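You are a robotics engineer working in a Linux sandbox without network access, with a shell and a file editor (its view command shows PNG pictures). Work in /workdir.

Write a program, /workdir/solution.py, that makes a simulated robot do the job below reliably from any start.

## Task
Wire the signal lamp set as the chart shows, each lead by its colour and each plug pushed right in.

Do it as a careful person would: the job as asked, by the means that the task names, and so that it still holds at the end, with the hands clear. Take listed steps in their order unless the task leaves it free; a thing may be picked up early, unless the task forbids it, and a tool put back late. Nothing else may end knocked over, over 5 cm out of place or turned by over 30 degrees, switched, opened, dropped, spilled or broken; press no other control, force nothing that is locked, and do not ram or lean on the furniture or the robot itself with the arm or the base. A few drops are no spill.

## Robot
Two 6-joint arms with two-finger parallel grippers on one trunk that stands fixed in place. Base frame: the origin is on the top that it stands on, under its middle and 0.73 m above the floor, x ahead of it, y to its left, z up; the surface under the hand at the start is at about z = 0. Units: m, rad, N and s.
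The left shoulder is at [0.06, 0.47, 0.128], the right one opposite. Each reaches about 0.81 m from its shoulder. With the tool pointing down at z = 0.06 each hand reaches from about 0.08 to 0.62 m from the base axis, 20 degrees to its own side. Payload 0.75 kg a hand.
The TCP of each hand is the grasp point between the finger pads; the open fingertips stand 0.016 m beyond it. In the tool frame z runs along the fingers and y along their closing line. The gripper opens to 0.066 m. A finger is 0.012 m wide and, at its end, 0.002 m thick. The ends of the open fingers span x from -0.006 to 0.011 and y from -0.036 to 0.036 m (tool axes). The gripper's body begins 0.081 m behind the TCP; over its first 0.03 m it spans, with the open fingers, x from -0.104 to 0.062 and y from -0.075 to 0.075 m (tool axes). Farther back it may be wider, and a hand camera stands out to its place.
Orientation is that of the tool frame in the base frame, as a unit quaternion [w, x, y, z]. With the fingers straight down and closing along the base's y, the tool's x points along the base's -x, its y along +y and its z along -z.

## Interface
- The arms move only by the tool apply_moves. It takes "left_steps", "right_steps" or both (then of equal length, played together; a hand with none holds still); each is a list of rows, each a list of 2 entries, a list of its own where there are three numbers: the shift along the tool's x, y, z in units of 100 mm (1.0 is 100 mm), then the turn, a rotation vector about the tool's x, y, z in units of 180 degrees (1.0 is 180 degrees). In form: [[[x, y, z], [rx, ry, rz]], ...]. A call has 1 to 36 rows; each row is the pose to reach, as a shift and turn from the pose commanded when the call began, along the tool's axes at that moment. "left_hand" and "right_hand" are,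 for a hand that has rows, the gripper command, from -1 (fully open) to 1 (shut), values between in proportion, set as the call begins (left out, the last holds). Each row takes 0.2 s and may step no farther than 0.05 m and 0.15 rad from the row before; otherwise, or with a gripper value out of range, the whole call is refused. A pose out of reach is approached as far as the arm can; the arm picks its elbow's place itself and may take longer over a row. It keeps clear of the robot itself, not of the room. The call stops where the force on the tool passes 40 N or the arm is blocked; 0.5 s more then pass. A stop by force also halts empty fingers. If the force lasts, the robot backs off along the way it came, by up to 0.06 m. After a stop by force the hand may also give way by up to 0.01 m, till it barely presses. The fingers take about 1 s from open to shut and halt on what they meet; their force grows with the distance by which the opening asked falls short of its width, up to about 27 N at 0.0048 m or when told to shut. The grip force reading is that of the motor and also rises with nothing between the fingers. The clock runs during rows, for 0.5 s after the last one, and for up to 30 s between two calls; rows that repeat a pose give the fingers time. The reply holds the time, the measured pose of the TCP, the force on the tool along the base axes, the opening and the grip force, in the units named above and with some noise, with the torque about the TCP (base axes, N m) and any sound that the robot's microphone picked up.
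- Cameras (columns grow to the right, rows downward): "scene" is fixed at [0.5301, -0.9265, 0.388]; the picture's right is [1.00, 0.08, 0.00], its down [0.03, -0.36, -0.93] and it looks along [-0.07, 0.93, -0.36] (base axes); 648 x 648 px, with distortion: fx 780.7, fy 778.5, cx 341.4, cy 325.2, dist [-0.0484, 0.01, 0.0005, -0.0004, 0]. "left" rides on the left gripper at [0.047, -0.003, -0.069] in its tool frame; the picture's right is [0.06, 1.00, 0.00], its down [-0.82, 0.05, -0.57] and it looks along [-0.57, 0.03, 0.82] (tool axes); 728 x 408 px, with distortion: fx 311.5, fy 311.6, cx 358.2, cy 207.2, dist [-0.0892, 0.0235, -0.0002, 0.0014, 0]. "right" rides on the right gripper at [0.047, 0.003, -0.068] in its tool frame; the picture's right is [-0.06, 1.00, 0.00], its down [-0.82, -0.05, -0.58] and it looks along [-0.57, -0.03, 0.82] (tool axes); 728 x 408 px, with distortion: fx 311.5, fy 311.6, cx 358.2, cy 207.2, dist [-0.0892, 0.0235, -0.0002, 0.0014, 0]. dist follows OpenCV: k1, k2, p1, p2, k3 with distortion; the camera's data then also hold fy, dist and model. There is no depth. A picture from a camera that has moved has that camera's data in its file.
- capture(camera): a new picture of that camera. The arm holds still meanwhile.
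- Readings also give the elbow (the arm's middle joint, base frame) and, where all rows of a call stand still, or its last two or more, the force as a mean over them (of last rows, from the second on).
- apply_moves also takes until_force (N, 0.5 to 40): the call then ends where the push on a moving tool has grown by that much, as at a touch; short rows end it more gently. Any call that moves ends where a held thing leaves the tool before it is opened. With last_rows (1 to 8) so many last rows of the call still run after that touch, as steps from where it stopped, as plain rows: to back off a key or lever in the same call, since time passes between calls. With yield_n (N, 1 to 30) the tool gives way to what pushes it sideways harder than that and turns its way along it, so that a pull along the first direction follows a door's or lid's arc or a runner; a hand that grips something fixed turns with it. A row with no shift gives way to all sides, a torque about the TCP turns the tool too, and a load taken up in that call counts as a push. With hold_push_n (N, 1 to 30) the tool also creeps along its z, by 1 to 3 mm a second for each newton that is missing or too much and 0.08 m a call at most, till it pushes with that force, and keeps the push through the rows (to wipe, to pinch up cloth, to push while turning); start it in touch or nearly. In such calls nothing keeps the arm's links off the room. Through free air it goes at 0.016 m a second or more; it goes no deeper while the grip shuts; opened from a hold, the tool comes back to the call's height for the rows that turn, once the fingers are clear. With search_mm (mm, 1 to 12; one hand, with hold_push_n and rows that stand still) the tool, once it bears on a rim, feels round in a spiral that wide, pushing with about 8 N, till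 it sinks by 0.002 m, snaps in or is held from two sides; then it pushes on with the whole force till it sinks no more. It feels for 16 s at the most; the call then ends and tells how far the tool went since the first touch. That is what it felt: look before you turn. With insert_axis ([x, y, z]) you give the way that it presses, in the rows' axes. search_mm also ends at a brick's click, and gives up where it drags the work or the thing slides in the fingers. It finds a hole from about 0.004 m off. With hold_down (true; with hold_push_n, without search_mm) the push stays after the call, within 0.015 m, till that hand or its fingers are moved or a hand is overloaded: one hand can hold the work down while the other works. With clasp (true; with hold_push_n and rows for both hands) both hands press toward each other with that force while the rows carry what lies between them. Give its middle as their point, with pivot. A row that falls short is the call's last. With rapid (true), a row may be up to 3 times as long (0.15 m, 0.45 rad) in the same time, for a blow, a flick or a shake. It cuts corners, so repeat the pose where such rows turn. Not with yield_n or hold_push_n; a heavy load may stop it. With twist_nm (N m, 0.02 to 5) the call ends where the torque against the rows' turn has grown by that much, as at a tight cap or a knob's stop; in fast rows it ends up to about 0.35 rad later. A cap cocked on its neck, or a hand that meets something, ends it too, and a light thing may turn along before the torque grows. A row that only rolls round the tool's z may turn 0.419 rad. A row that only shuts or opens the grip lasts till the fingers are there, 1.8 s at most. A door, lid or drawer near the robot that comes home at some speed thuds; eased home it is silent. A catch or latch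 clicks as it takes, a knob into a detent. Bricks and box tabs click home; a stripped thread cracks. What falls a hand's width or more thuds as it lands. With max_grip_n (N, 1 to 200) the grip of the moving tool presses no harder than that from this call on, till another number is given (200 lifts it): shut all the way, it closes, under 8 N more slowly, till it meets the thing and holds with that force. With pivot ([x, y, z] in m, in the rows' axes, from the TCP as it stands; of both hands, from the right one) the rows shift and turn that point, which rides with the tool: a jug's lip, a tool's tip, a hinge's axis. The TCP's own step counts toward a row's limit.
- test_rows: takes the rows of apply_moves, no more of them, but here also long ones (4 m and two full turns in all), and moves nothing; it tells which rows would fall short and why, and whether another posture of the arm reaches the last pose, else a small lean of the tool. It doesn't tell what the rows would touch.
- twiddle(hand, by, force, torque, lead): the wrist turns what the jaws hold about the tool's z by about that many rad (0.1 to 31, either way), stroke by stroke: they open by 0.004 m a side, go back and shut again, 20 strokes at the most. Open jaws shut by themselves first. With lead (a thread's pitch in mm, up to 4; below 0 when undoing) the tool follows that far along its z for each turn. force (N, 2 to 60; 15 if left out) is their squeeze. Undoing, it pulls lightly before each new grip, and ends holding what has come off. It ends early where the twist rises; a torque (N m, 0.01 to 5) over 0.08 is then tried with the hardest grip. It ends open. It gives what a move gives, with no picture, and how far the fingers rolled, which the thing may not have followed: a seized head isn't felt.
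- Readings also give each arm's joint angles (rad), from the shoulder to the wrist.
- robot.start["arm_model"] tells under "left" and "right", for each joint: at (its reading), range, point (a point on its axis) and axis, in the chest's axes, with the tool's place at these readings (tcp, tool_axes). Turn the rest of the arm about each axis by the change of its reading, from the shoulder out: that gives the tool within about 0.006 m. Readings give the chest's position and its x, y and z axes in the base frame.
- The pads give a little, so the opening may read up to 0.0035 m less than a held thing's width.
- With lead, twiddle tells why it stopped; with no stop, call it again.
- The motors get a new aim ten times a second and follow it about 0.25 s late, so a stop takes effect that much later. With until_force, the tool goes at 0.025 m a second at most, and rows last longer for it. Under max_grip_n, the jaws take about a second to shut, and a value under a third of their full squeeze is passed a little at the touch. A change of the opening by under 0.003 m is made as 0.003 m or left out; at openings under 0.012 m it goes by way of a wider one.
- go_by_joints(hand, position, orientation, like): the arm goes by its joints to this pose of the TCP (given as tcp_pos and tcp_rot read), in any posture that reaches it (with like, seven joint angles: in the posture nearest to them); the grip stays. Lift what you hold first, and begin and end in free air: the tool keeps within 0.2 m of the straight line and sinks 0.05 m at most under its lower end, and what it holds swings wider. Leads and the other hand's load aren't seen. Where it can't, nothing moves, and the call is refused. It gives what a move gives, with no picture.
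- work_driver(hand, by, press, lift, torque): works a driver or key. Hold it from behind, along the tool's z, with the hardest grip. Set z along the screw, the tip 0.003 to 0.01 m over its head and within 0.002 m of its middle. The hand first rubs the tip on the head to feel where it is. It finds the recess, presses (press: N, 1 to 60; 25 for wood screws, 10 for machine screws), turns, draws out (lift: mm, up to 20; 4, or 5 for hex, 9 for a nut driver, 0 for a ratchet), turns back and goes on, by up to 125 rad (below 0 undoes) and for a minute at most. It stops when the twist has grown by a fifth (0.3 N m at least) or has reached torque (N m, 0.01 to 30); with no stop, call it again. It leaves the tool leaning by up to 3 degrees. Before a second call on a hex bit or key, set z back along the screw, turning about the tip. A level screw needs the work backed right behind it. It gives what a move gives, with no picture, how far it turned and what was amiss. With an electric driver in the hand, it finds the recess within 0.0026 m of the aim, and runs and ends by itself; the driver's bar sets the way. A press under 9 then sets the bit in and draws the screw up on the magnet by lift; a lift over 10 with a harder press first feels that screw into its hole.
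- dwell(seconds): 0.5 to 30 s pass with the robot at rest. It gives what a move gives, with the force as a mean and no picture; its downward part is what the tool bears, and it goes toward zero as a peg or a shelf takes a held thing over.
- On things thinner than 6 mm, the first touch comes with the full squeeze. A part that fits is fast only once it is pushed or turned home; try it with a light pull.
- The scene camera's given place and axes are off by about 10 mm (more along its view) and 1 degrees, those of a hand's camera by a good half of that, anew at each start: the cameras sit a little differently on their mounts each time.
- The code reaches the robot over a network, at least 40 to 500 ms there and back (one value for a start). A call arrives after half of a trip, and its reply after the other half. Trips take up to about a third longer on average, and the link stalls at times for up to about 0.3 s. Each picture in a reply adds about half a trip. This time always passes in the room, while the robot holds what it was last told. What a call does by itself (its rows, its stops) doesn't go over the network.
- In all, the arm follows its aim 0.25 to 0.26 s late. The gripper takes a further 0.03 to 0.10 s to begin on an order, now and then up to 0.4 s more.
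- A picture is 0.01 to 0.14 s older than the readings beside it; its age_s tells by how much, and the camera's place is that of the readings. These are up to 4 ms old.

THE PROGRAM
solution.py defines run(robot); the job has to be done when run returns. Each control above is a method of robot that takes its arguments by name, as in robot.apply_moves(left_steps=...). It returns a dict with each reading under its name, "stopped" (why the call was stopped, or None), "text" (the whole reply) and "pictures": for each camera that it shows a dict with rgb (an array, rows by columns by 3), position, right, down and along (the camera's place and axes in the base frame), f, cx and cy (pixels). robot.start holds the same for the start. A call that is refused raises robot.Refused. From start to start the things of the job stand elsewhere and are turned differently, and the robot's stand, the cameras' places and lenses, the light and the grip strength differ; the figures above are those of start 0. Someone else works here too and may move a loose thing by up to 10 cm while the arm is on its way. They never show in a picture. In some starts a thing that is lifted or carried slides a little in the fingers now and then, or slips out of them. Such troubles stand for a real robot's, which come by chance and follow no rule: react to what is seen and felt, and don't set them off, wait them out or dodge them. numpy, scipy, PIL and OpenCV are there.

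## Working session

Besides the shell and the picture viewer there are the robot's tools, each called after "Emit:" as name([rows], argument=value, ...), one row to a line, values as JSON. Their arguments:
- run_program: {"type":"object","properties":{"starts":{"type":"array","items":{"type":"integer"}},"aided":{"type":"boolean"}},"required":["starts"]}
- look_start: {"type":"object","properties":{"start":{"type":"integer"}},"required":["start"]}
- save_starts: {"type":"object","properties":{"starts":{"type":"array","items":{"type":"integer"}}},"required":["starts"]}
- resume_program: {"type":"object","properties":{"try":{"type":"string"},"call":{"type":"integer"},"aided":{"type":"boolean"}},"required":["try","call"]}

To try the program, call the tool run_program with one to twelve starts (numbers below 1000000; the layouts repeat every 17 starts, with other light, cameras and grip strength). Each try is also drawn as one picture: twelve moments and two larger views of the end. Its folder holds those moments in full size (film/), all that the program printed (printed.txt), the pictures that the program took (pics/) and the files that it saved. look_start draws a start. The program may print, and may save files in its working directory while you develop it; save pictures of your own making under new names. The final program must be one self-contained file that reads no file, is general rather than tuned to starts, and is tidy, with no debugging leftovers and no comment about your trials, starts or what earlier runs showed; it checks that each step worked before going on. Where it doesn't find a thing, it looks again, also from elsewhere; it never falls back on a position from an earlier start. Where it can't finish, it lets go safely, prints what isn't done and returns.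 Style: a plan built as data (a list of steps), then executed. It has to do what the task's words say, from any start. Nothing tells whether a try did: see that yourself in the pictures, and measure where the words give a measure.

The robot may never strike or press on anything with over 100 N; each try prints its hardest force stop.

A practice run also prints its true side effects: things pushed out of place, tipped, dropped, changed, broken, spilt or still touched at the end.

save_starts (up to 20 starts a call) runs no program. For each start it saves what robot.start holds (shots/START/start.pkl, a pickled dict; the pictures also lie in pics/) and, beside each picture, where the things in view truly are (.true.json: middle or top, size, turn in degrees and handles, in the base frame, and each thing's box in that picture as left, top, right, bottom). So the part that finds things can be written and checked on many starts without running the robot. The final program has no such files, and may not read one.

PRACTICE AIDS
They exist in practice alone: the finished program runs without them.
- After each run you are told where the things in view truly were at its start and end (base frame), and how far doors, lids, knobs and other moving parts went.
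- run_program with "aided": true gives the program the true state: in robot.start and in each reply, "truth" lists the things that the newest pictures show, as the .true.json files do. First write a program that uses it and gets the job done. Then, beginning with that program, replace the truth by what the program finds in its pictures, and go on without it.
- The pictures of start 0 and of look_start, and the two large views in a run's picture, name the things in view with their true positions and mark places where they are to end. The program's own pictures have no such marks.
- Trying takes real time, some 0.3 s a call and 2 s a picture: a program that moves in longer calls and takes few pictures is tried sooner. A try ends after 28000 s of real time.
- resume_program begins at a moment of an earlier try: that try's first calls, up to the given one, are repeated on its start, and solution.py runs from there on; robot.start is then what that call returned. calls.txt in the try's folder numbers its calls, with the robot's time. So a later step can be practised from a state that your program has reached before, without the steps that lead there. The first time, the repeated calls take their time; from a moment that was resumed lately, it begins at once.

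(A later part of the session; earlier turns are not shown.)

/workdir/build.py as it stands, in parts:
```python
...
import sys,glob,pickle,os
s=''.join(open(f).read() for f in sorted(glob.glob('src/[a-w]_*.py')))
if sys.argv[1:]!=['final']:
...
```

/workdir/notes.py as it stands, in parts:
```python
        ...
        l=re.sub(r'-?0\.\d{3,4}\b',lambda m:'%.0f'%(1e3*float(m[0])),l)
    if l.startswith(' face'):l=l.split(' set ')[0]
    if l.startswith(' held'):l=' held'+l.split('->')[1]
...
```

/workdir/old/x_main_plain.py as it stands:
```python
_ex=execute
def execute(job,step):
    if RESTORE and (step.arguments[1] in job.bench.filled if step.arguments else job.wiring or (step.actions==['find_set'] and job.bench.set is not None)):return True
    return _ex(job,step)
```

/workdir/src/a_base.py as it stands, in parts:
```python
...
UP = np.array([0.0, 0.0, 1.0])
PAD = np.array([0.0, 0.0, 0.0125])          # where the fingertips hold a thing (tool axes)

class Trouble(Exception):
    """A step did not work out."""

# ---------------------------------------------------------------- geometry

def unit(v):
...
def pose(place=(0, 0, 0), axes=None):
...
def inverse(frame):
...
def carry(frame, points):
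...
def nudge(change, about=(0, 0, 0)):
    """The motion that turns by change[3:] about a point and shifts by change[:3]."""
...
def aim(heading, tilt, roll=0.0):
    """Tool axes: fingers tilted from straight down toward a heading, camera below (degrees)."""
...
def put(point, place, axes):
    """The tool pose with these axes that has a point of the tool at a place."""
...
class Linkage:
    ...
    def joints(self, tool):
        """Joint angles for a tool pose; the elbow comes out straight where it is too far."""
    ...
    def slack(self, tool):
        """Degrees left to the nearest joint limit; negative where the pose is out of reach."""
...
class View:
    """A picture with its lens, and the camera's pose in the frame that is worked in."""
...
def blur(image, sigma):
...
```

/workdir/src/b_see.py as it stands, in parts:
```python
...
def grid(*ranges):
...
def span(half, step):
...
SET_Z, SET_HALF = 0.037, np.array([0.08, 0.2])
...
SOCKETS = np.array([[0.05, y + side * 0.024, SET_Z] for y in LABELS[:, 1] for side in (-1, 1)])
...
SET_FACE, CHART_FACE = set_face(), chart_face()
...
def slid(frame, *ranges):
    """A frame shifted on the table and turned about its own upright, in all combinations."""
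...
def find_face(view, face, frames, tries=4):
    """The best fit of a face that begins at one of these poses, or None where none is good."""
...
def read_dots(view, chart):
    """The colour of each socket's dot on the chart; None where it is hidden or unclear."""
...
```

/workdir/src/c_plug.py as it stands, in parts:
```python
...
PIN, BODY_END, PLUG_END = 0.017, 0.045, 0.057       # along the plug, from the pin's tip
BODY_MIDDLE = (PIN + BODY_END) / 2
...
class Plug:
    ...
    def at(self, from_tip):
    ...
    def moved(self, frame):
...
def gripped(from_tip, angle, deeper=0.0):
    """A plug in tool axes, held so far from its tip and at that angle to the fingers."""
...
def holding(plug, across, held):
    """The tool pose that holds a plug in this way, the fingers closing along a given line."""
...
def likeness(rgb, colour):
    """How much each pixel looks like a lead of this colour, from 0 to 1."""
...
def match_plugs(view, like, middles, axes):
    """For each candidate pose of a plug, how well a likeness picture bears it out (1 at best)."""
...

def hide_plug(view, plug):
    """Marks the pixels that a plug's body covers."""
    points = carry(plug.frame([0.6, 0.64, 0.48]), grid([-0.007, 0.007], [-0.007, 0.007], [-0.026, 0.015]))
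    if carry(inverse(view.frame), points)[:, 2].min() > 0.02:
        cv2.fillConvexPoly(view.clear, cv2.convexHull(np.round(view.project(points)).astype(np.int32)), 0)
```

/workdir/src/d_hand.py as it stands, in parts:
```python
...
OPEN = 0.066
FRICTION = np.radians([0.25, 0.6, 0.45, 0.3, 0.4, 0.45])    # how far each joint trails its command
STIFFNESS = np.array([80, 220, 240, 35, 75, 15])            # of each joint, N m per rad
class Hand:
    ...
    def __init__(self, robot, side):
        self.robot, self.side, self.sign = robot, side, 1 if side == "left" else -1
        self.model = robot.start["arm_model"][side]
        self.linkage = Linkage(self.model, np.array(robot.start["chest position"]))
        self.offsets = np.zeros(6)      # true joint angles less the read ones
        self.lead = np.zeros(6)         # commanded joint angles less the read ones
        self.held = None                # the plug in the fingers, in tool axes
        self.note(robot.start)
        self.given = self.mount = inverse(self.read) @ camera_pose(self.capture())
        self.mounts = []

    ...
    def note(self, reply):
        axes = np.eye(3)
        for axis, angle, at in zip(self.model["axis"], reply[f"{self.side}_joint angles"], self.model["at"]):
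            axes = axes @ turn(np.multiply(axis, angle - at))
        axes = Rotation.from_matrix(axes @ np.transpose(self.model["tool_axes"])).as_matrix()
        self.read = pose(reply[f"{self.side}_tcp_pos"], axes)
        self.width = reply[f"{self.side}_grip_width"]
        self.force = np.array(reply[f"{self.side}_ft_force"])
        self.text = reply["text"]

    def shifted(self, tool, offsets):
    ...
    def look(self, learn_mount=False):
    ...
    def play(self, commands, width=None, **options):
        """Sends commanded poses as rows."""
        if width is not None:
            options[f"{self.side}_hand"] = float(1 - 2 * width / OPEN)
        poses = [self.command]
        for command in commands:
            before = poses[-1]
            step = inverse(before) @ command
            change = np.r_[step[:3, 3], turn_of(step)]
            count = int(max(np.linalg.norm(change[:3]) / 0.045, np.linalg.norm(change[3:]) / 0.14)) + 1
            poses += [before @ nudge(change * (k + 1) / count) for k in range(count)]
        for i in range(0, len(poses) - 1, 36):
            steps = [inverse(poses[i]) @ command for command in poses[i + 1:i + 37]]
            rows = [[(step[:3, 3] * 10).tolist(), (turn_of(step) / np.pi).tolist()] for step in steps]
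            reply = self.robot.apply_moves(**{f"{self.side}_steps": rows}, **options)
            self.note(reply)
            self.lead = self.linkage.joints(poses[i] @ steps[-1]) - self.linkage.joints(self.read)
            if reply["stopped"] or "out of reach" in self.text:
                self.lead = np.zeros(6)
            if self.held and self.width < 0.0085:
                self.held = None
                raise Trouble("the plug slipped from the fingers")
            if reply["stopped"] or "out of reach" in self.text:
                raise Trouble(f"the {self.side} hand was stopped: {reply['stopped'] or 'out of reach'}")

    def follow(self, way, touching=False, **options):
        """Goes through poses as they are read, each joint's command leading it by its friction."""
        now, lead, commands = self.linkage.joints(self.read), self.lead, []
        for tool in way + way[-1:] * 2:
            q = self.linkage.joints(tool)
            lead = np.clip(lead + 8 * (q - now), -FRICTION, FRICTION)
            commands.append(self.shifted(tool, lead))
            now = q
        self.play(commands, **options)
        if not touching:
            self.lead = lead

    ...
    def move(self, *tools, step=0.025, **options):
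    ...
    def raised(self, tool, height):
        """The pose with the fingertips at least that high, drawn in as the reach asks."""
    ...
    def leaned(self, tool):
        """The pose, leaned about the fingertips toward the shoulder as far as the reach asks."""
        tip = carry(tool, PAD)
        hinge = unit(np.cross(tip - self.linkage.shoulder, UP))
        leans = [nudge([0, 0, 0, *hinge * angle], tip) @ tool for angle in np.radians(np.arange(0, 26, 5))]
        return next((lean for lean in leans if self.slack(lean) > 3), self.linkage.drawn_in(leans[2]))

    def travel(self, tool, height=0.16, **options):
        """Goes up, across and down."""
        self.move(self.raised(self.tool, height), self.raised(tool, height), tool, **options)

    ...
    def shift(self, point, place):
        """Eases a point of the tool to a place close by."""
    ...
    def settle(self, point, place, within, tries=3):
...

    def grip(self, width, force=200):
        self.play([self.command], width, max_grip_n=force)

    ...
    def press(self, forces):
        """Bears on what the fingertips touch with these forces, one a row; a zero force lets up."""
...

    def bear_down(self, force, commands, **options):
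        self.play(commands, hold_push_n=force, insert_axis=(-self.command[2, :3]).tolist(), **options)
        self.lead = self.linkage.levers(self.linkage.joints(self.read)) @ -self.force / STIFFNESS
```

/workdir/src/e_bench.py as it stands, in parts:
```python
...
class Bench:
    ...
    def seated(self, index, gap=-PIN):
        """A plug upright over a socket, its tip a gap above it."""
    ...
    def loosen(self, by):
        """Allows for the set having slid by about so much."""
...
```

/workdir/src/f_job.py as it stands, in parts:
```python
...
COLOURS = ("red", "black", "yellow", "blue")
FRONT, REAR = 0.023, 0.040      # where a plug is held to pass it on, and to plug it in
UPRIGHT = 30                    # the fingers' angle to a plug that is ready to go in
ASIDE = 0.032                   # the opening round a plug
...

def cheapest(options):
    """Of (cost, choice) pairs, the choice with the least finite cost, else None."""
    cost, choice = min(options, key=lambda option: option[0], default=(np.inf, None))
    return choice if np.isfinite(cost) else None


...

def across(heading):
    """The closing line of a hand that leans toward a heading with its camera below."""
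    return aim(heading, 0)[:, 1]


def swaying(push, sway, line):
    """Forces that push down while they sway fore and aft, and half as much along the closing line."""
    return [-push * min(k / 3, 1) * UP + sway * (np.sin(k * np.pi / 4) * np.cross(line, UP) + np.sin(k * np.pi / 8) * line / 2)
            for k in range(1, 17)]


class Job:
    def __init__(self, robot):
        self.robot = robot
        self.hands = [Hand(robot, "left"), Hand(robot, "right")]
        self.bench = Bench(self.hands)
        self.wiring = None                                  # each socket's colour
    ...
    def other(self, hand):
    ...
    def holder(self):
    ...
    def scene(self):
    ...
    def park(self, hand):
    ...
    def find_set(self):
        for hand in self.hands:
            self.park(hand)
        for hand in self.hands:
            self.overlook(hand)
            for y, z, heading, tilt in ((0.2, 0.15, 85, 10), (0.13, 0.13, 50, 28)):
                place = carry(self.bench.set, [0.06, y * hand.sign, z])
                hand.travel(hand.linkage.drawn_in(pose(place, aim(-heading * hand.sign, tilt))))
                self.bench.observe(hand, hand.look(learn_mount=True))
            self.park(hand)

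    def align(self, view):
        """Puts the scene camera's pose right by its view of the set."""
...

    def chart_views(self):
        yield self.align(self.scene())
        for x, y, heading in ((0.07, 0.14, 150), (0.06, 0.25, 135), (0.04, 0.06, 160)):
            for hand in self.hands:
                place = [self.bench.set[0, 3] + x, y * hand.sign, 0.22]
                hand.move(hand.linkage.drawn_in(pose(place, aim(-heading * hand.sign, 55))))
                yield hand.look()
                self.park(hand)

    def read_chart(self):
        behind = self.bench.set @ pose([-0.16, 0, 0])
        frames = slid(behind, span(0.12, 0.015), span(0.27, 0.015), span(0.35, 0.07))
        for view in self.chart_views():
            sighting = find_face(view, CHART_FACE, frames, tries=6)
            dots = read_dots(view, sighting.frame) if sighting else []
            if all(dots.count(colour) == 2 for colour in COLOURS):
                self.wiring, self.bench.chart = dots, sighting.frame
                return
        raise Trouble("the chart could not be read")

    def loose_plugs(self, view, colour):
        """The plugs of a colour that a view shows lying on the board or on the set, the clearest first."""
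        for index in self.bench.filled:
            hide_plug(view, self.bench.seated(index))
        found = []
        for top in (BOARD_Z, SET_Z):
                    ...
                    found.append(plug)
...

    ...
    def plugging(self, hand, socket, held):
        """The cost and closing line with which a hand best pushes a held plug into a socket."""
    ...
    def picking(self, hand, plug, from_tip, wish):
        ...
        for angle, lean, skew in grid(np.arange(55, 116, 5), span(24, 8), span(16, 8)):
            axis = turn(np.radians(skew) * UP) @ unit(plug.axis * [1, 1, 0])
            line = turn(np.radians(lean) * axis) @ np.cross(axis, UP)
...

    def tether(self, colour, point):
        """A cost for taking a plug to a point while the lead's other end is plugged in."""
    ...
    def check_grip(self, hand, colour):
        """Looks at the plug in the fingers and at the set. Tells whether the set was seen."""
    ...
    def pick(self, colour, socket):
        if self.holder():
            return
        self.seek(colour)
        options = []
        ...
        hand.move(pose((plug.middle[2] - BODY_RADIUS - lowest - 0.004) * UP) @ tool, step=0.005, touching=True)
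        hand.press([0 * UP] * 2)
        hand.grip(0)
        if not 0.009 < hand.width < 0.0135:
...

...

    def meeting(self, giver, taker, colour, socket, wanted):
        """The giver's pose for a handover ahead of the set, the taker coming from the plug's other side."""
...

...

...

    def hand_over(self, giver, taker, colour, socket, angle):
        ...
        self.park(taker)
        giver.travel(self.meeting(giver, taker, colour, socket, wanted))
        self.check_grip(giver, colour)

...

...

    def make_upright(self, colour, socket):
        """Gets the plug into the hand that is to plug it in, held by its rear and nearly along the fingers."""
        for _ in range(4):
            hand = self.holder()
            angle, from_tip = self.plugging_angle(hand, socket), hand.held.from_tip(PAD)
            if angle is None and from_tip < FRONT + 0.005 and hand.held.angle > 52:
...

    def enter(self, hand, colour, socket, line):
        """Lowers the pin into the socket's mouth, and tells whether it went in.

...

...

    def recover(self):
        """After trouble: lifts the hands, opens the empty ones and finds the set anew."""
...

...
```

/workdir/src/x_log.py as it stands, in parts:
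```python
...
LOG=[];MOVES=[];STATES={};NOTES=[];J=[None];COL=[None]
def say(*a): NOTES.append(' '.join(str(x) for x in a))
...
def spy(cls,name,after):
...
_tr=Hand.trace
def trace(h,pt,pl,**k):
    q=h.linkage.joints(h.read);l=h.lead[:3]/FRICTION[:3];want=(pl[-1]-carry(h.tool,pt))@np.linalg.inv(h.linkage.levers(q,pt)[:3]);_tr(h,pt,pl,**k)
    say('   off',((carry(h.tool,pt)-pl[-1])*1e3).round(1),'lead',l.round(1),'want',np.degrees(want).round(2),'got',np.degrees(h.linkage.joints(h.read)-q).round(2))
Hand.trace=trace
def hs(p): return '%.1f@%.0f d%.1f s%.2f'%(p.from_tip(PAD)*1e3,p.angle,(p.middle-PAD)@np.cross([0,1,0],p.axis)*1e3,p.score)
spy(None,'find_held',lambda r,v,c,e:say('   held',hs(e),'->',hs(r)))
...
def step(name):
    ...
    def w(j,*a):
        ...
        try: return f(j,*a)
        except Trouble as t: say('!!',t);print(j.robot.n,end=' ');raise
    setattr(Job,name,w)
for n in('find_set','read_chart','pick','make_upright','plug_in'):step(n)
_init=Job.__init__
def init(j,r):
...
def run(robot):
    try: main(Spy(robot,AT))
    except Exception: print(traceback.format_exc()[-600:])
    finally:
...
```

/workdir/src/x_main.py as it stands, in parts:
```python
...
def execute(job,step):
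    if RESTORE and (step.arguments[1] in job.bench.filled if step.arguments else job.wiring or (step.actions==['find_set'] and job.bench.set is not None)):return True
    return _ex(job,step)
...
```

```bash
cd /workdir && cp src/x_main.py old/x_main_exp22.py && cp old/x_main_plain.py src/x_main.py && python - <<'E'
import re
def sub(f,a,b):
    s=open(f).read();assert s.count(a)==1,(f,a,s.count(a));open(f,'w').write(s.replace(a,b))
def between(f,a,b,new):
    s=open(f).read();i=s.index(a);k=s.index(b,i);open(f,'w').write(s[:i]+new+s[k:])
open('ed.py','w').write('''def sub(f,a,b):
    f='/workdir/src/'+f+'.py';s=open(f).read();assert s.count(a)==1,(f,a,s.count(a));open(f,'w').write(s.replace(a,b))
def between(f,a,b,new):
    f='/workdir/src/'+f+'.py';s=open(f).read();i=s.index(a);k=s.index(b,i) if b else len(s);open(f,'w').write(s[:i]+new+s[k:])
''')
from ed import *
sub('d_hand',"        self.note(robot.start)\n","        self.shut_at = 0.0              # the opening at which the fingers last came to rest\n        self.snaps = 0                  # how many snaps were heard while this hand moved\n        self.note(robot.start)\n")
sub('d_hand','        self.text = reply["text"]\n','        self.snaps += "snap" in reply["text"]\n')
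between('d_hand','            if reply["stopped"] or "out of reach" in self.text:\n                self.lead','    def follow','''            stopped = reply["stopped"] or ("out of reach" in reply["text"] and "out of reach")
            if stopped:
                self.lead = np.zeros(6)
            if self.held and self.width < self.shut_at - 0.0025:
                self.held = None
                raise Trouble("the plug slipped from the fingers")
            if stopped:
                raise Trouble(f"the {self.side} hand was stopped: {stopped}")

''')
between('d_hand','    def grip(','    def bear_down','''    def grip(self, width):
        self.play([self.command], width, max_grip_n=200)
        self.shut_at = self.width

    def let_go(self, width):
        self.held = None
        self.grip(width)

    def let_up(self):
        """Stops bearing on what the fingers touch."""
        self.play([self.read] * 2)

    def shove(self, point, place, push):
        """Pushes down with a force while steering a point of the tool to stay over a place."""
        levers = self.linkage.levers(self.linkage.joints(self.read), point)
        way = (place - carry(self.tool, point)) * LEVEL - 0.001 * UP
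        change = np.r_[way @ np.linalg.inv(levers[:3]), 0, 0, 0]
        lead = np.clip(4 * change, -FRICTION, FRICTION) - push * levers @ UP / STIFFNESS
        self.play([self.shifted(self.read, change + lead)] * 3)

''')
between('d_hand','        leans = [nudge','    def travel','''        leans = [nudge([0, 0, 0, *hinge * angle], tip) @ tool for angle in np.radians(np.arange(0, 61, 5))]
        options = [(np.linalg.norm(carry(lean, PAD) - tip) + 0.001 * number, lean)
                   for number, lean in enumerate(map(self.linkage.drawn_in, leans)) if self.slack(lean) > 2]
        return cheapest(options)

''')
sub('d_hand','as far as the reach asks."""\n        tip','as far as the reach asks; or None."""\n        tip')
sub('a_base','PAD = np','LEVEL = np.array([1.0, 1.0, 0.0])\nPAD = np')
# move cheapest/thriftiest to base
s=open('src/f_job.py').read();i=s.index('def cheapest');k=s.index('def across');blk=s[i:k];open('src/f_job.py','w').write(s[:i]+s[k:])
sub('a_base','# ---------------------------------------------------------------- geometry',blk+'# ---------------------------------------------------------------- geometry')
between('f_job','def swaying','class Job','')
sub('f_job',"FRONT, REAR = 0.023, 0.040      # where a plug is held to pass it on, and to plug it in","FRONT, REAR = 0.023, 0.040      # how far from its tip a plug is held to pass it on, and to plug it in\nSLEEVE = 0.055                  # and to push it home, bearing on the end of its body\nLANE = 0.22                     # how far ahead of the set's middle the plugs are carried")
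sub('f_job',"        hand.press([0 * UP] * 2)\n        hand.grip(0)","        hand.let_up()\n        hand.grip(0)")
between('f_job','    def chart_views','    def loose_plugs','''    def chart_views(self):
        yield self.align(self.scene())
        yield View(self.robot.start["pictures"]["scene"], self.scene_frame)
        for x, y, z, heading, tilt in ((0.42, 0.22, 0.22, 130, 75), (0.48, 0.28, 0.16, 110, 75), (0.42, 0.28, 0.28, 110, 60)):
            for hand in self.hands:
                hand.move(pose([x, y * hand.sign, z], aim(-heading * hand.sign, tilt)))
                view = hand.look()
                self.park(hand)
                yield view

    def read_chart(self):
        """Reads each socket's colour off the chart, from as many views as that takes."""
        behind = self.bench.set @ pose([-0.16, 0, 0])
        frames = slid(behind, span(0.12, 0.015), span(0.27, 0.015), span(0.35, 0.07))
        dots = [None] * len(SOCKETS)
        for view in self.chart_views():
            sighting = find_face(view, CHART_FACE, frames, tries=6)
            if sighting:
                dots = [new or old for new, old in zip(read_dots(view, sighting.frame), dots)]
            if all(dots.count(colour) == 2 for colour in COLOURS):
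                self.wiring, self.bench.chart = dots, sighting.frame
                return
        raise Trouble("the chart could not be read")

''')
sub('f_job',"        if self.holder():\n            return\n        self.seek","        if self.holder() or socket in self.bench.filled:\n            return\n        self.seek")
sub('f_job',"nearly along the fingers.\"\"\"\n","nearly along the fingers.\"\"\"\n        if socket in self.bench.filled:\n            return\n")
sub('f_job',"        giver.travel(self.meeting(giver, taker, colour, socket, wanted))","        self.bring(giver, colour, self.meeting(giver, taker, colour, socket, wanted))")
sub('f_job',"    def meeting(",'''    def bring(self, hand, colour, tool):
        """Carries a plug along the front of the board, which keeps its cord ahead of the sockets."""
        first, last = (carry(inverse(self.bench.set) @ each, PAD) for each in (hand.tool, tool))
        stops = [hand.raised(hand.tool, 0.11)]
        for share in np.linspace(0, 1, int(abs(first[1] - last[1]) / 0.08) + 2):
            place = carry(self.bench.set, [LANE, first[1] + share * (last[1] - first[1]), 0.13])
            if self.tether(colour, place) < 5:
                stops.append(hand.leaned(put(PAD, place, hand.linkage.between(hand.tool, tool, share)[:3, :3])))
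        hand.move(*(stop for stop in stops if stop is not None), tool)

    def meeting(''')
between('f_job','    def enter(','    def recover','''    def enter(self, hand, colour, socket, line, looks):
        """Lowers the pin into the socket's mouth, and tells whether it went in.

        The hand comes in on a slant, so that no joint has to turn back against its friction.
        """
        bench = self.bench
        inward = unit((hand.linkage.shoulder - bench.socket(socket)) * LEVEL)
        slant = UP + 0.35 * inward + 0.35 * hand.sign * np.cross(inward, UP)
        for away in looks:
            hand.move(pose(away * slant) @ holding(bench.seated(socket, 0.002), line, hand.held), step=0.01)
            bench.filled.pop(socket, None)
            if not self.check_grip(hand, colour):
                raise Trouble("the sockets are not to be seen")
        tip, mouth = hand.held.at(0), bench.socket(socket)
        hand.shift(tip, mouth + 0.002 * UP + 0.004 * slant)
        hand.settle(tip, mouth + 0.002 * UP, 0.0012, tries=2)
        if np.linalg.norm(carry(hand.tool, tip) - mouth) > 0.008:
            raise Trouble("the way to the socket is blocked")
        bench.filled[socket] = colour
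        for push in (2, 5):
            hand.shove(tip, mouth, push)
        self.check_grip(hand, colour)
        return carry(hand.tool, hand.held.at(0))[2] < SET_Z - 0.002

    def press_in(self, hand, socket, pushes):
        """Pushes the plug straight down, harder each time, till it snaps home or the fingers slide."""
        from_tip, snaps = hand.held.from_tip(PAD), hand.snaps
        point = hand.held.at(from_tip)
        for push in pushes:
            hand.shove(point, self.bench.socket(socket), push)
            if hand.snaps > snaps:
                self.home.add(socket)
            if socket in self.home or carry(hand.tool, point)[2] < self.bench.seated(socket).at(from_tip)[2] - 0.003:
                break
        hand.let_up()
        self.bench.loosen(0.001)

    def plug_in(self, colour, socket):
        """Comes in low from the front and puts the plug in far enough for it to stand."""
        hand, bench = self.holder(), self.bench
        if socket in bench.filled:
            return
        line = self.plugging(hand, socket, hand.held)[1]
        self.park(self.other(hand))
        self.bring(hand, colour, hand.leaned(pose(0.08 * bench.set[:3, 0]) @ holding(bench.seated(socket, 0.02), line, hand.held)))
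        if not any(self.enter(hand, colour, socket, line, looks) for looks in [(0.018, 0.009)] + [(0.009,)] * 4):
            del bench.filled[socket]
            raise Trouble("the pin did not find the socket")
        self.press_in(hand, socket, (7, 9, 11, 13))
        hand.let_go(0.02)

    def push_home(self, colour, socket):
        """Takes the standing plug by its sleeve, which bears a harder push than its smooth body does."""
        bench = self.bench
        sleeve = bench.seated(socket, -0.0115).at(SLEEVE)
        hand = min(self.hands, key=lambda hand: np.linalg.norm(carry(hand.tool, PAD) - sleeve))
        if socket not in self.home:
            if np.linalg.norm(carry(hand.tool, PAD) - sleeve) > 0.05:
                hand = self.return_to(colour, socket)
            hand.settle(PAD, bench.seated(socket, -0.0115).at(SLEEVE), 0.002, tries=2)
            hand.grip(0)
            if hand.width < 0.003:
                raise Trouble("the fingers missed the standing plug")
            standing = bench.seated(socket, -0.0115).moved(inverse(hand.tool))
            hand.held = gripped(standing.from_tip(PAD), standing.angle, standing.depth)
            self.check_grip(hand, colour)
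            self.press_in(hand, socket, (13, 17, 20, 22, 24, 26, 28, 29, 30))
            hand.let_go(0.024)
        hand.move(hand.tool @ pose([0, 0, -0.06]))
        if socket not in self.home:
            raise Trouble("the plug did not snap home")
        self.park(hand)

    def return_to(self, colour, socket):
        """Brings a hand back over a socket where a plug was left standing, and makes sure that it does."""
        bench, held = self.bench, gripped(SLEEVE, UPRIGHT)
        hand = min(self.hands, key=lambda hand: self.plugging(hand, socket, held)[0])
        self.park(self.other(hand))
        hand.travel(holding(bench.seated(socket, 0.008), self.plugging(hand, socket, held)[1], held), width=ASIDE)
        if not stands(hand.look(), colour, bench.socket(socket)):
            del bench.filled[socket]
            raise Trouble("the plug does not stand in the socket")
        return hand

''')
sub('f_job','''        for hand in self.hands:
            hand.move(hand.raised(hand.tool, 0.12))
            if not hand.held:
                hand.grip(OPEN)
                self.park(hand)
''','''        for hand in self.hands:
            if hand.held and any(np.linalg.norm(hand.held.moved(hand.tool).at(0) - self.bench.seated(socket).at(0)) < PIN
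                                 for socket in self.bench.filled):
                hand.held = None
            if not hand.held and hand.width < 0.02:
                hand.grip(0.024)
            hand.move(hand.raised(hand.tool, 0.12))
            if not hand.held:
                self.park(hand)
''')
sub('c_plug','def hide_plug','''def stands(view, colour, socket):
    """Whether a plug of a colour stands in a socket."""
    middles = socket + grid(span(0.006, 0.002), span(0.006, 0.002), np.arange(BODY_MIDDLE - PIN, BODY_MIDDLE, 0.002))
    scores = match_plugs(view, likeness(blur(view.rgb, 0.8), colour), middles, np.tile(-UP, (len(middles), 1)))
    return scores.max() > 0.45


def hide_plug''')
import glob
for f in glob.glob('src/[a-w]_*.py'):
    s=open(f).read();open(f,'w').write(s.replace('* [1, 1, 0]','* LEVEL'))
sub('x_log',"'make_upright','plug_in')","'make_upright','plug_in','push_home')")
sub('x_log',"_tr(h,pt,pl,**k)\n    say('   off',((carry(h.tool,pt)-pl[-1])*1e3).round(1),'lead',l.round(1),'want',np.degrees(want).round(2),'got',np.degrees(h.linkage.joints(h.read)-q).round(2))","_tr(h,pt,pl,**k)\n    say('   off',((carry(h.tool,pt)-pl[-1])*1e3).round(1))")
sub('x_log',"def hs(p)","spy(Hand,'shove',lambda r,h,pt,pl,f:say('   %dN'%f,((carry(h.tool,pt)-pl)*1e3).round(1)))\ndef hs(p)")
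sub('x_log',"except Trouble as t: say('!!',t);print(j.robot.n,end=' ');raise","except Trouble as t:\n            say('!!',t);print(j.robot.n,end=' ');TROUBLES.append(t)\n            if len(TROUBLES)>=MOST:raise RuntimeError(str(t))\n            raise")
sub('x_log',"LOG=[];","TROUBLES=[];MOST=3;LOG=[];")
sub('x_log',"print(traceback.format_exc()[-600:])","print(traceback.format_exc()[-600 if len(TROUBLES)<MOST else -90:])")
sub('x_main',"job.bench.filled if","job.home if")
E
python build.py; python t_reach.py | head -3
```

```text
0 [ 0.4  -0.05] -9 3:22-54 6:30-58 2:42-50 1:----- 7:22-62 4:22-42 0:22-62 5:22-42
1 [ 0.4  -0.02] -6 3:22-54 6:34-58 2:34-50 1:----- 7:22-62 4:22-42 0:22-62 5:22-42
2 [0.4  0.11] 6 3:30-54 6:----- 2:30-46 1:----- 7:22-62 4:22-42 0:22-62 5:-----
```

```bash
cd /workdir && python - <<'E'
from ed import *
between('d_hand','        options = [(np.linalg.norm(carry(lean','    def travel','''        return cheapest((np.linalg.norm(carry(lean, PAD) - tip) + 0.001 * number + 0.1 * max(3 - self.slack(lean), 0), lean)
                        for number, lean in enumerate(map(self.linkage.drawn_in, leans)))

''')
sub('d_hand','asks; or None."""','asks."""')
sub('f_job','if stop is not None), tool)','if hand.slack(stop) > 0), tool)')
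E
python build.py
```

```text
(no output)
```

Emit:
run_program(starts=[3,12], aided=true)

```text
start 3: the program ran to its end; ended at 242 s after 115 calls; force stops 0; side effects: none; picture: runs/023_start3/film.png
truly, at the start (base frame, m): red lead middle [0.482, -0.221, 0.012]; red plug middle [0.6, -0.233, 0.015], turned 98.0 degrees; red plug middle [0.592, -0.177, 0.015], turned 98.0 degrees; yellow lead middle [0.411, 0.415, 0.012]; yellow plug middle [0.529, 0.404, 0.015], turned 98.0 degrees; yellow plug middle [0.521, 0.459, 0.015], turned 98.0 degrees; blue lead middle [0.522, -0.327, 0.012]; blue plug middle [0.64, -0.338, 0.015], turned 98.0 degrees; blue plug middle [0.632, -0.283, 0.015], turned 98.0 degrees; black lead middle [0.402, 0.303, 0.012]; black plug middle [0.52, 0.291, 0.015], turned 98.0 degrees; black plug middle [0.512, 0.346, 0.015], turned 98.0 degrees; wiring chart middle [0.17, 0.117, 0.133], turned 91.0 degrees; signal lamp set middle [0.436, 0.04, 0.049], turned 98.0 degrees; signal project board middle [0.52, 0.052, 0.005], turned 98.0 degrees
truly, at the end (base frame, m): red lead middle [0.548, 0.008, 0.047]; red plug middle [0.707, 0.08, 0.015], turned 107.0 degrees; red plug middle [0.489, 0.023, 0.054], turned -14.0 degrees; yellow lead middle [0.411, 0.415, 0.012]; yellow plug middle [0.529, 0.404, 0.015], turned 98.0 degrees; yellow plug middle [0.521, 0.459, 0.015], turned 98.0 degrees; blue lead middle [0.522, -0.327, 0.012]; blue plug middle [0.64, -0.338, 0.015], turned 98.0 degrees; blue plug middle [0.632, -0.283, 0.015], turned 98.0 degrees; black lead middle [0.402, 0.303, 0.012]; black plug middle [0.52, 0.291, 0.015], turned 98.0 degrees; black plug middle [0.512, 0.346, 0.015],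 turned 98.0 degrees; signal project board middle [0.52, 0.052, 0.005], turned 98.0 degrees; signal lamp set middle [0.436, 0.04, 0.049], turned 98.0 degrees; wiring chart middle [0.17, 0.117, 0.133], turned 91.0 degrees
98 Trying to put the red plug into KEY IN: the plug slipped from the fingers
107 Trying to put the red plug into KEY IN: no hand can take the red plug where it lies
115      ^^^^^^^^^^^^^^^^^^^^^^^^^^
RuntimeError: no hand can take the red plug where it lies

home set() filled 1 pics 31

start 12: the program ran to its end; ended at 460 s after 209 calls; force stops 0; side effects: none; picture: runs/023_start12/film.png
truly, at the start (base frame, m): red lead middle [0.389, -0.29, 0.012]; red plug middle [0.499, -0.334, 0.015], turned 82.0 degrees; red plug middle [0.506, -0.279, 0.015], turned 82.0 degrees; yellow lead middle [0.497, 0.341, 0.012]; yellow plug middle [0.607, 0.297, 0.015], turned 82.0 degrees; yellow plug middle [0.615, 0.352, 0.015], turned 82.0 degrees; blue lead middle [0.398, -0.403, 0.012]; blue plug middle [0.508, -0.447, 0.015], turned 82.0 degrees; blue plug middle [0.516, -0.391, 0.015], turned 82.0 degrees; black lead middle [0.457, 0.235, 0.012]; black plug middle [0.567, 0.191, 0.015], turned 82.0 degrees; black plug middle [0.575, 0.247, 0.015], turned 82.0 degrees; wiring chart middle [0.188, 0.08, 0.133], turned 79.0 degrees; signal lamp set middle [0.417, -0.027, 0.049], turned 82.0 degrees; signal project board middle [0.501, -0.039, 0.005], turned 82.0 degrees
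truly, at the end (base frame, m): red lead middle [0.417, 0.032, 0.079]; red plug middle [0.484, 0.088, 0.049], turned -96.0 degrees; yellow lead middle [0.497, 0.341, 0.012]; yellow plug middle [0.607, 0.297, 0.015], turned 82.0 degrees; yellow plug middle [0.615, 0.352, 0.015], turned 82.0 degrees; blue lead middle [0.398, -0.403, 0.012]; blue plug middle [0.508, -0.447, 0.015], turned 82.0 degrees; blue plug middle [0.516, -0.391, 0.015], turned 82.0 degrees; black lead middle [0.481, -0.022, 0.055]; black plug middle [0.456, -0.106, 0.05], turned 156.0 degrees; black plug middle [0.551, 0.111, 0.015], turned -14.0 degrees; signal project board middle [0.501, -0.039, 0.005], turned 82.0 degrees; signal lamp set middle [0.417, -0.027, 0.049], turned 82.0 degrees; wiring chart middle [0.188, 0.08, 0.133], turned 79.0 degrees
169 Trying to put the black plug into LAMP OUT: the fingers missed the black plug
186 Trying to put the black plug into LAMP OUT: the left hand was stopped: stopped in row 1 (left hand): the held thing left the tool; the commanded pose is now the measured one
209                ^^^^^^^^^^^^^^^^^^^^^^^^^^
RuntimeError: the plug sat badly in the fingers

home {2, 3, 6} filled 3 pics 52
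```

```bash
cd /workdir; ls -l --time-style=full-iso runs/023*/calls.txt
```

```text
-rw-r--r-- 1 agent agent 4653 1970-01-01 00:00:00.000000000 +0000 runs/023_start12/calls.txt
-rw-r--r-- 1 agent agent 2485 1970-01-01 00:00:00.000000000 +0000 runs/023_start3/calls.txt
```

```bash
cd /workdir && sed -i "s|    if l.startswith(' face')|    l=re.sub(r' w 11 3[012]\\\\b','',l);l=re.sub(r'F \\\\[(\\\\S+) (\\\\S+) (\\\\S+)\\\\]',lambda m:'F%.0f,%.0f,%.0f'%tuple(map(float,m.groups())),l);l=re.sub(r'(left\|right) \\\\S*check_grip','',l)\n    if l.startswith(' face')|" notes.py && python notes.py 023:3 42 108 | cut -c1-190
```

```text
42 r swing/bear_down 8 [576 -192 57] F-1,-1,6 w 11 14
43 r swing/bear_down 6 [577 -188 58] F0,0,7 w 11 13
44 r swing/bear_down 6 [577 -187 58] F-0,2,6 w 11 13
45 r swing/bear_down 6 [577 -187 58] F-3,-0,6 w 11 12
46 r swing/grip 1 [577 -186 58] F-6,-1,7 w 11 33
47 r make_upright/swing 4 [576 -188 91] F1,0,-4 w 11 33
48 PIC 15  | held 39.3@42 d-0.6 s0.95 | face 76/4 [-1.8 1.7 -2.] | grip True err [-0.7 -2. 1.6] tilt 4/4 z0.07 tip [109.7 -243.4 43.2]
49 r swing/travel 9 [572 -185 84] F-1,0,1 w 11 33
50 r make_upright/swing 6 [573 -187 59] F0,1,1 w 11 33
51 r swing/bear_down 8 [574 -187 58] F-2,1,5 w 11 14
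52 r swing/bear_down 6 [574 -185 57] F-3,0,5 w 11 13
53 r swing/bear_down 6 [574 -184 58] F-5,0,6 w 11 13
54 r swing/bear_down 6 [575 -184 58] F-4,0,6 w 11 13
55 r swing/grip 1 [575 -184 58] F-3,-1,11 w 11 33
56 r make_upright/swing 4 [572 -185 88] F-0,-0,-3 w 11 33
57 PIC 16  | held 38.9@41 d-0.7 s0.98 | face 78/10 [0. 0.6 -0.6] | grip True err [-0.4 -2. 2.1] tilt 4/4 z0.068 tip [104.6 -239.2 41.6]
58 r swing/travel 9 [574 -184 86] F1,0,2 w 11 33
59 r make_upright/swing 6 [571 -186 57] F-0,0,3 w 11 33
60 r swing/bear_down 8 [571 -186 57] F-2,-2,6 w 11 14
61 r swing/bear_down 6 [572 -185 58] F-5,-1,6 w 11 15
62 r swing/bear_down 6 [573 -184 58] F-4,1,6 w 11 14
63 r swing/bear_down 6 [572 -184 58] F-6,-2,6 w 11 13
64 r swing/grip 1 [573 -184 58] F-5,-1,6 w 11 33
65 r make_upright/swing 4 [568 -186 87] F-0,-0,-4
66 PIC 17  | held 38.7@35 d0.0 s1.00 | face 70/12 [-0. 0.2 0.1] | grip True err [-0.2 -3. 1.9] tilt 2/2 z0.067 tip [102.8 -237.5 40.5]
== 66 plug_in red 3
67 r plug_in/bring 36 [582 56 106] F10,6,-2 w 11 33
68 r plug_in/bring 7 [565 28 92] F11,8,-0 w 11 33
69 r plug_in/enter 11 [485 5 104] F2,2,-1 w 11 33
70 PIC 18  | held 38.9@37 d-0.9 s0.95 | face 65/8 [1.6 -0.8 2.5] | grip True err [-0.7 -1.3 1.] tilt 3/2 z0.083 tip [45. -36.1 55.5]
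71 r plug_in/enter 3 [489 14 103] F0,1,2 w 11 34
72 PIC 19  | held 38.9@37 d-0.9 s1.00 | face 83/11 [-0.1 -0.3 0.7] | grip True err [-0.8 -0.6 0.2] tilt 2/2 z0.083 tip [53. -24.6 54.8]
73 r enter/shift 7 [487 13 93] F-2,-2,0 w 11 33 | off [0.5 0.8 1.2]
74 r settle/shift 7 [488 14 89] F-6,-6,-0 w 11 33 | off [1.4 0.2 1.4]
75 r settle/shift 7 [487 14 86] F-3,-2,1 w 11 33 | off [-0.6 -0.5 -1.5]
76 r enter/shove 3 [487 14 83] F-5,-5,-0 w 11 34 | 2N [-0.5 -1. -3.3]
77 r enter/shove 3 [487 14 80] F-5,-5,4 w 11 34 | 5N [-0.6 -0.6 -5.8]
78 PIC 20  | held 37.5@29 d2.4 s0.95 | face 26/12 [-0.5 -0.2 0.] | grip True err [-1.4 -2. 1.9] tilt 7/1 z0.059 tip [50.6 -24. 32.6]
79 r press_in/shove 3 [488 15 75] F-7,-8,7 w 11 33 | 7N [-0.5 -3. 27.9]
80 r press_in/shove 3 [488 16 75] F-8,-9,13 w 11 33 | 9N [-0.4 -2.3 27.3]
81 r press_in/shove 3 [488 16 75] F-8,-10,15 | 11N [-0.4 -2.2 27.3]
82 r press_in/shove 3 [488 16 75] F-7,-9,17 w 11 33 | 13N [-0.4 -2.1 27.3]
83 r press_in/let_up 2 [488 16 75] F5,5,3 w 11 33
84 r let_go/grip 1 [488 16 75] F-1,-0,0 w 20 0
== 84 pick red 6
85 PIC 21 scene seek/scene | red [124 -279 17] h-68 s0.79
86 r seek/travel 23 [539 -220 202] F7,4,1 w 66 0
87 PIC 22 right pick/seek | red [118 -241 16] h-63 s0.95
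88 r pick/travel 30 [592 -184 92] F-9,-6,-2 w 32 0
89 PIC 23 right pick | red [117 -242 18] h-59 s1.00
90 r pick 6 [587 -191 45] F10,6,1 w 32 0
91 r settle/shift 7 [591 -188 49] F-10,-6,-0 w 32 0 | off [2.5 0.1 6.3]
92 r settle/shift 7 [587 -189 37] F4,2,2 w 32 0 | off [-1.7 -1. -6.]
93 r pick 5 [589 -186 30] F8,6,-0 w 32 0
94 r pick/let_up 2 [587 -185 32] F-6,-3,-1 w 32 0
95 r pick/grip 1 [587 -185 35] F-6,-4,1 w 11 33
96 r pick 5 [581 -188 103] F-1,0,-3 w 11 33
97 PIC 24  | held 26.4@82 d-0.9 s0.63 | face 28/3 [-1.8 -2.1 -0.9] | grip True err [-1.3 -1.2 2.8] tilt 91/76 z0.086 tip [122.7 -271. 89.5]
== 97 make_upright red 6
98 r hand_over/bring 36 [662 -36 141] F-5,-2,-2 w 0.0 26 heard: thud stopped in row 16 (right hand): the held thing left the tool; the commanded pose is now the measured 
!! the plug slipped from the fingers
99 l recover 3 [422 416 221] F-1,-0,-0 w 66 0
100 r recover/grip 1 [662 -36 141] F-5,-3,-0 w 24 0
101 r recover 3 [662 -36 141] F-6,-2,-1 w 24 0
102 r park/travel 27 [411 -423 220] F4,1,1 w 24 0
103 l overlook/travel 15 [385 152 234] F-5,4,-3 w 66 0
104 PIC 25 left recover/overlook | face 188/0 [0.2 1. 0.9]
== 104 pick red 6
105 PIC 26 scene seek/scene | red [267 1 16] h36 s0.97
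106 l seek/travel 14 [619 131 172] F6,-4,2 w 66 0
107 PIC 27 left pick/seek | red [275 2 14] h28 s0.90
!! no hand can take the red plug where it lies
108 l recover 3 [619 131 172] F6,-4,3 w 66 0
```

```bash
cd /workdir && python notes.py 023:12 44 209 | grep -v -E "swing|settle/shift|park" | cut -c1-170
```

```text
50 PIC 14  | held 37.7@37 d-1.0 s1.00 | face 78/2 [-0.2 0.8 -0.8] | grip True err [0.2 -1.7 0.7] tilt 1/1 z0.074 tip [136.1 -239.6 46.2]
== 50 plug_in red 3
51 r plug_in/bring 23 [545 -79 102] F8,5,-0
52 r plug_in/enter 10 [465 -83 106] F6,4,0
53 PIC 15  | held 37.7@37 d-1.0 s1.00 | face 69/3 [0. 0.2 3.3] | grip True err [-0.3 -1.5 1.2] tilt 0/0 z0.084 tip [51. -35.7 56.7]
54 r plug_in/enter 4 [465 -76 100] F-4,-4,0
55 PIC 16  | held 37.7@37 d-1.0 s1.00 | face 58/8 [-0.5 -0. 0.7] | grip True err [-0.3 -1.3 0.3] tilt 0/1 z0.078 tip [50.4 -28.6 49.8]
56 r enter/shift 7 [467 -73 93] F-5,-4,-0 | off [1.7 0.8 -0.1]
58 r enter/shove 3 [465 -73 86] F-2,-1,3 | 2N [-1. -1.6 -1.]
59 r enter/shove 3 [465 -72 79] F-4,-3,2 | 5N [-1.6 -1.7 -8.3]
60 PIC 17  | held 37.9@35 d-1.2 s0.80 | face 32/0 [-0.5 0.1 0.] | grip True err [-0.3 -1. 0.] tilt 0/0 z0.057 tip [49.8 -25.3 28.5]
61 r press_in/shove 3 [465 -72 76] F-4,-3,8 | 7N [-0.3 -0.2 26.3]
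62 r press_in/shove 3 [465 -72 72] F-4,-2,9 heard: snap | 9N [-0.1 0.1 22.5]
63 r press_in/let_up 2 [465 -72 72] F-0,1,2
64 r let_go/grip 1 [465 -72 72] F2,2,1 w 20 0
== 64 pick red 6
65 PIC 18 scene seek/scene | red [132 -271 16] h-75 s0.81
66 r seek/travel 22 [480 -317 222] F-0,0,-3 w 66 0
67 PIC 19 right pick/seek | red [129 -276 16] h-78 s0.99
68 r pick/travel 27 [509 -324 92] F2,-0,1 w 32 0
69 PIC 20 right pick | red [130 -275 14] h-78 s0.99
70 r pick 6 [506 -324 49] F2,-0,2 w 32 0
73 r pick 6 [508 -325 25] F-1,0,7 w 32 1
74 r pick/let_up 2 [508 -325 25] F2,-0,3 w 32 1
75 r pick/grip 1 [507 -324 25] F2,-0,-1
76 r pick 5 [505 -323 98] F2,1,-2
77 PIC 21  | held 24.7@85 d3.9 s0.98 | grip False err [-0.3 -2. -0.4] tilt 94/90 z0.088 tip [137.6 -303.8 89.5]
== 77 make_upright red 6
78 r hand_over/bring 31 [612 40 108] F8,4,-3
79 PIC 22  | held 24.7@85 d3.9 s0.98 | grip False err [-1. -3.4 0.4] tilt 30/30 z0.096 tip [181.8 101. 71.8]
80 l make_upright/hand_over 30 [593 97 141] F-8,4,-2 w 45 0
81 PIC 23 left make_upright/hand_over | face 39/6 [-1.4 0.1 -1.1]
82 l make_upright/hand_over 5 [594 75 124] F-9,4,-1 w 45 0
84 l hand_over/grip 1 [595 69 117] F-9,5,-0
85 r let_go/grip 1 [611 40 107] F0,0,-2 w 40 0
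86 r make_upright/hand_over 9 [574 -52 135] F7,4,-3 w 40 0
88 PIC 24  | held 37.5@35 d3.3 s1.00 | grip False err [-0. 1. 1.9] tilt 30/30 z0.096 tip [183. 108.2 73.2]
== 88 plug_in red 6
89 l plug_in/bring 16 [564 82 103] F4,-3,-2
90 l plug_in/enter 11 [485 101 110] F8,-5,-1
91 PIC 25  | held 37.5@35 d3.3 s1.00 | face 54/1 [0.9 0.6 0.2] | grip True err [-0.5 0.9 1.2] tilt 1/2 z0.086 tip [47.2 130.5 58.7]
92 l plug_in/enter 4 [490 98 103] F-6,4,-1
93 PIC 26  | held 37.5@35 d3.3 s1.00 | face 62/1 [-0.4 0. 0.1] | grip True err [-0.7 0.8 1.3] tilt 0/2 z0.078 tip [51.9 128.4 50.8]
94 l enter/shift 7 [488 94 96] F-1,2,0 | off [0.3 0. 1.5]
96 l enter/shove 3 [488 93 87] F-3,1,2 | 2N [-0. 1.5 -1.9]
97 l enter/shove 3 [488 93 84] F-4,3,6 | 5N [-0.1 1.2 -5.]
98 PIC 27  | held 37.5@35 d3.3 s1.00 | face 36/1 [-0.6 -0.5 -0.] | grip True err [0.5 0.9 0.5] tilt 1/2 z0.06 tip [50.1 124.6 32.1]
99 l press_in/shove 3 [488 93 80] F4,-3,5 | 7N [1.1 1. 28.3]
100 l press_in/shove 3 [488 93 78] F2,-1,10 | 9N [1.2 1. 26.5]
101 l press_in/shove 3 [488 93 77] F3,-1,14 | 11N [0.7 0.7 25.4]
102 l press_in/shove 3 [488 93 73] F2,-2,15 heard: snap | 13N [0.7 1. 21.3]
103 l press_in/let_up 2 [488 93 73] F4,-2,4
104 l let_go/grip 1 [486 94 73] F-4,3,-1 w 20 0
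== 104 pick black 2
105 PIC 28 scene seek/scene | black [115 296 16] h-3 s0.73 | black [118 238 16] h-9 s0.71
106 l seek/travel 28 [538 254 203] F-8,5,-4 w 66 0
107 PIC 29 left pick/seek | black [116 294 16] h-8 s0.93 | black [116 239 16] h-8 s0.91
108 l pick/travel 36 [568 195 147] F10,-5,2 w 32 0
109 l pick/travel 5 [572 192 90] F-0,0,2 w 32 0
110 PIC 30 left pick | black [116 238 14] h-8 s0.98 | black [116 295 13] h-6 s0.64
111 l pick 6 [570 192 45] F0,-1,2 w 32 0
113 l pick 6 [571 195 25] F1,-0,11 w 32 0
114 l pick/let_up 2 [571 196 26] F5,-4,4 w 32 0
115 l pick/grip 1 [570 195 26] F1,-1,-0
116 l pick 5 [567 196 90] F-1,-0,-2
117 PIC 31  | held 22.7@80 d0.6 s0.95 | grip False err [-0.5 1.3 -0.9] tilt 89/89 z0.08 tip [142.6 240.4 78.5]
== 117 make_upright black 2
118 l hand_over/bring 36 [649 137 137] F7,-2,-1
119 l hand_over/bring 36 [657 72 144] F-11,4,2
120 l hand_over/bring 36 [645 36 137] F-4,3,1
121 l hand_over/bring 24 [591 15 110] F9,-4,-2
122 PIC 32  | held 22.7@80 d0.6 s0.95 | face 83/21 [-1.7 -3.1 -0.6] | grip True err [0.4 3.7 1.4] tilt 31/30 z0.104 tip [174.9 55.3 81.]
123 r make_upright/hand_over 27 [563 -39 145] F-5,-4,-1 w 45 0
124 PIC 33 right make_upright/hand_over | face 32/0 [1.9 -0.6 0.9]
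125 r make_upright/hand_over 5 [574 -21 130] F-5,-3,0 w 45 0
129 r hand_over/grip 1 [579 -14 125] F-7,-4,0
130 l let_go/grip 1 [591 16 110] F2,-1,-1 w 40 0
131 l make_upright/hand_over 7 [578 113 139] F7,-3,-2 w 40 0
133 PIC 34  | held 40.6@31 d3.9 s0.98 | grip False err [-0.3 0. -0.8] tilt 30/30 z0.104 tip [174.2 53.4 78.6]
== 133 plug_in black 2
134 r plug_in/bring 21 [539 -126 111] F8,4,-0
135 r plug_in/enter 11 [461 -124 114] F6,3,0
136 PIC 35  | held 40.1@30 d4.6 s0.94 | face 54/3 [-0.2 0.9 -1.3] | grip True err [-0.2 -0.5 0.4] tilt 1/1 z0.089 tip [52.9 -82.4 60.9]
137 r plug_in/enter 4 [460 -118 102] F-4,-4,1
138 PIC 36  | held 41.1@31 d3.5 s0.90 | face 50/3 [0.2 0.9 0.1] | grip True err [0.5 0.4 -0.1] tilt 1/1 z0.077 tip [50.7 -77.8 48.4]
139 r enter/shift 7 [460 -115 97] F-6,-3,-1 | off [0.1 -0.1 -0.1]
141 r enter/shove 3 [459 -112 93] F-0,0,2 | 2N [-1.5 0.4 1.5]
142 r enter/shove 3 [459 -113 90] F-4,-1,4 | 5N [-1.8 -0.6 -1.2]
143 PIC 37  | held 41.1@31 d3.5 s0.90 | face 28/0 [-0.3 0.6 -0.5] | grip True err [-0.4 -0.2 -0.4] tilt 3/1 z0.065 tip [48.6 -74.2 36.2]
144 r plug_in/enter 4 [458 -119 101] F5,4,-0
145 PIC 38  | held 40.4@30 d4.2 s0.91 | face 50/3 [0.3 -0.6 0.1] | grip True err [0.3 -0.3 1.] tilt 1/1 z0.075 tip [48.7 -77.8 47.5]
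146 r enter/shift 7 [460 -116 97] F-4,-3,0 | off [-0.1 0.4 0.8]
148 r enter/shove 3 [460 -115 90] F1,1,2 | 2N [-0.7 -1.3 -0.7]
149 r enter/shove 3 [460 -115 86] F-2,-3,4 | 5N [-0.5 -1.3 -4.1]
150 PIC 39  | held 40.4@28 d4.1 s0.84 | face 26/0 [0.1 0. -0.] | grip True err [0. -0.1 0.2] tilt 2/1 z0.061 tip [49.9 -73. 32.7]
151 r press_in/shove 3 [460 -114 83] F-0,0,4 | 7N [-0.6 -0.6 32.5]
152 r press_in/shove 3 [460 -114 80] F-1,-0,10 | 9N [-0.4 -0.4 29.9]
153 r press_in/shove 3 [0.46 -113 79] F-2,-2,14 | 11N [-0.3 -0. 28.8]
154 r press_in/shove 3 [460 -113 75] F-2,-0,14 heard: snap | 13N [0.1 0.1 25.1]
155 r press_in/let_up 2 [460 -113 75] F0,-1,2
156 r let_go/grip 1 [460 -113 75] F-2,-1,-0 w 20 0
== 156 pick black 1
157 PIC 40 scene seek/scene | black [-22 66 44] h-51 s0.84
159 l seek/travel 19 [356 44 227] F-4,7,-4 w 66 0
160 PIC 41 left pick/seek | face 233/5 [-1. 1.9 0.8] | black [159 182 16] h79 s0.92
161 l pick/travel 31 [598 146 89] F-9,4,0 w 32 0
162 PIC 42 left pick | black [161 191 17] h79 s0.63
163 l pick 6 [603 153 46] F-10,4,-0 w 32 0
166 l pick 4 [606 150 35] F-3,1,0 w 32 0
167 l pick/let_up 2 [606 149 40] F-7,3,-1 w 32 0
168 l pick/grip 1 [608 149 43] F4,-1,1 w 0.0 25
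169 l pick/grip 1 [608 149 43] F4,-2,1 w 32 0
!! the fingers missed the black plug
170 l recover 6 [590 157 136] F1,0,-2 w 32 0
172 r recover/grip 1 [404 -419 221] F5,1,2 w 24 0
173 r recover 3 [404 -419 221] F4,0,1 w 24 0
174 l overlook/travel 15 [378 158 234] F-3,4,-2 w 32 0
175 PIC 43 left recover/overlook | face 215/2 [-0.1 0.1 1.3]
== 175 pick black 1
176 PIC 44 scene seek/scene | black [-22 65 44] h-49 s0.85
177 l seek/travel 9 [354 44 233] F-5,8,-4 w 66 0
178 PIC 45 left pick/seek | face 232/5 [0.2 -0.5 0.7] | black [161 183 16] h74 s0.87
179 l pick/travel 31 [607 144 86] F-9,5,-1 w 32 0
180 PIC 46 left pick | black [164 188 14] h72 s0.75
181 l pick 6 [606 148 41] F9,-4,-1 w 32 0
184 l pick 5 [607 144 33] F1,-0,8 w 32 1
185 l pick/let_up 2 [607 144 37] F-8,4,0 w 32 0
186 l pick/grip 1 [609 143 42] F7,-3,2 w 0.0 24 stopped in row 1 (left hand): the held thing left the tool; the commanded pose is now the measured one
!! the left hand was stopped: stopped in row 1 (left hand): the held thing left the tool; the commanded pose is now the measured one
187 l recover/grip 1 [608 144 42] F-8,3,-1 w 24 0
188 l recover 6 [595 150 132] F0,0,-2 w 24 0
190 r recover 3 [404 -420 221] F0,0,-1 w 24 0
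191 l overlook/travel 15 [381 159 237] F-4,4,-2 w 24 0
192 PIC 47 left recover/overlook | face 213/3 [0.4 0.8 0.2]
== 192 pick black 1
193 PIC 48 scene seek/scene | black [-22 65 44] h-49 s0.85
194 l seek/travel 9 [354 45 232] F-4,7,-3 w 66 0
195 PIC 49 left pick/seek | face 232/4 [-0.4 0.3 -0.] | black [164 182 17] h77 s0.89
196 l pick/travel 31 [609 137 89] F-9,4,-2 w 32 0
197 PIC 50 left pick | black [167 187 14] h73 s0.73
198 l pick 6 [608 147 45] F6,-3,0 w 32 0
201 l pick 5 [609 144 33] F-6,3,6 w 32 1
202 l pick/let_up 2 [607 143 33] F-6,3,-0 w 32 0
203 l pick/grip 1 [608 142 34] F-4,2,1
204 l pick 5 [604 143 86] F-1,1,-2
205 PIC 51  | held 28.4@109 d-3.0 s0.88 | grip False err [-1.2 5.1 0.5] tilt 92/90 z0.068 tip [165.8 219.2 69.5]
== 205 make_upright black 1
206 l lay_down/travel 14 [555 118 72] F-9,4,-0
207 l make_upright/lay_down 9 [549 120 36] F7,-3,6
208 l let_go/grip 1 [548 120 33] F2,-0,0 w 32 0
209 l make_upright/lay_down 6 [531 129 111] F0,-0,-3 w 32 0
!! the plug sat badly in the fingers
```

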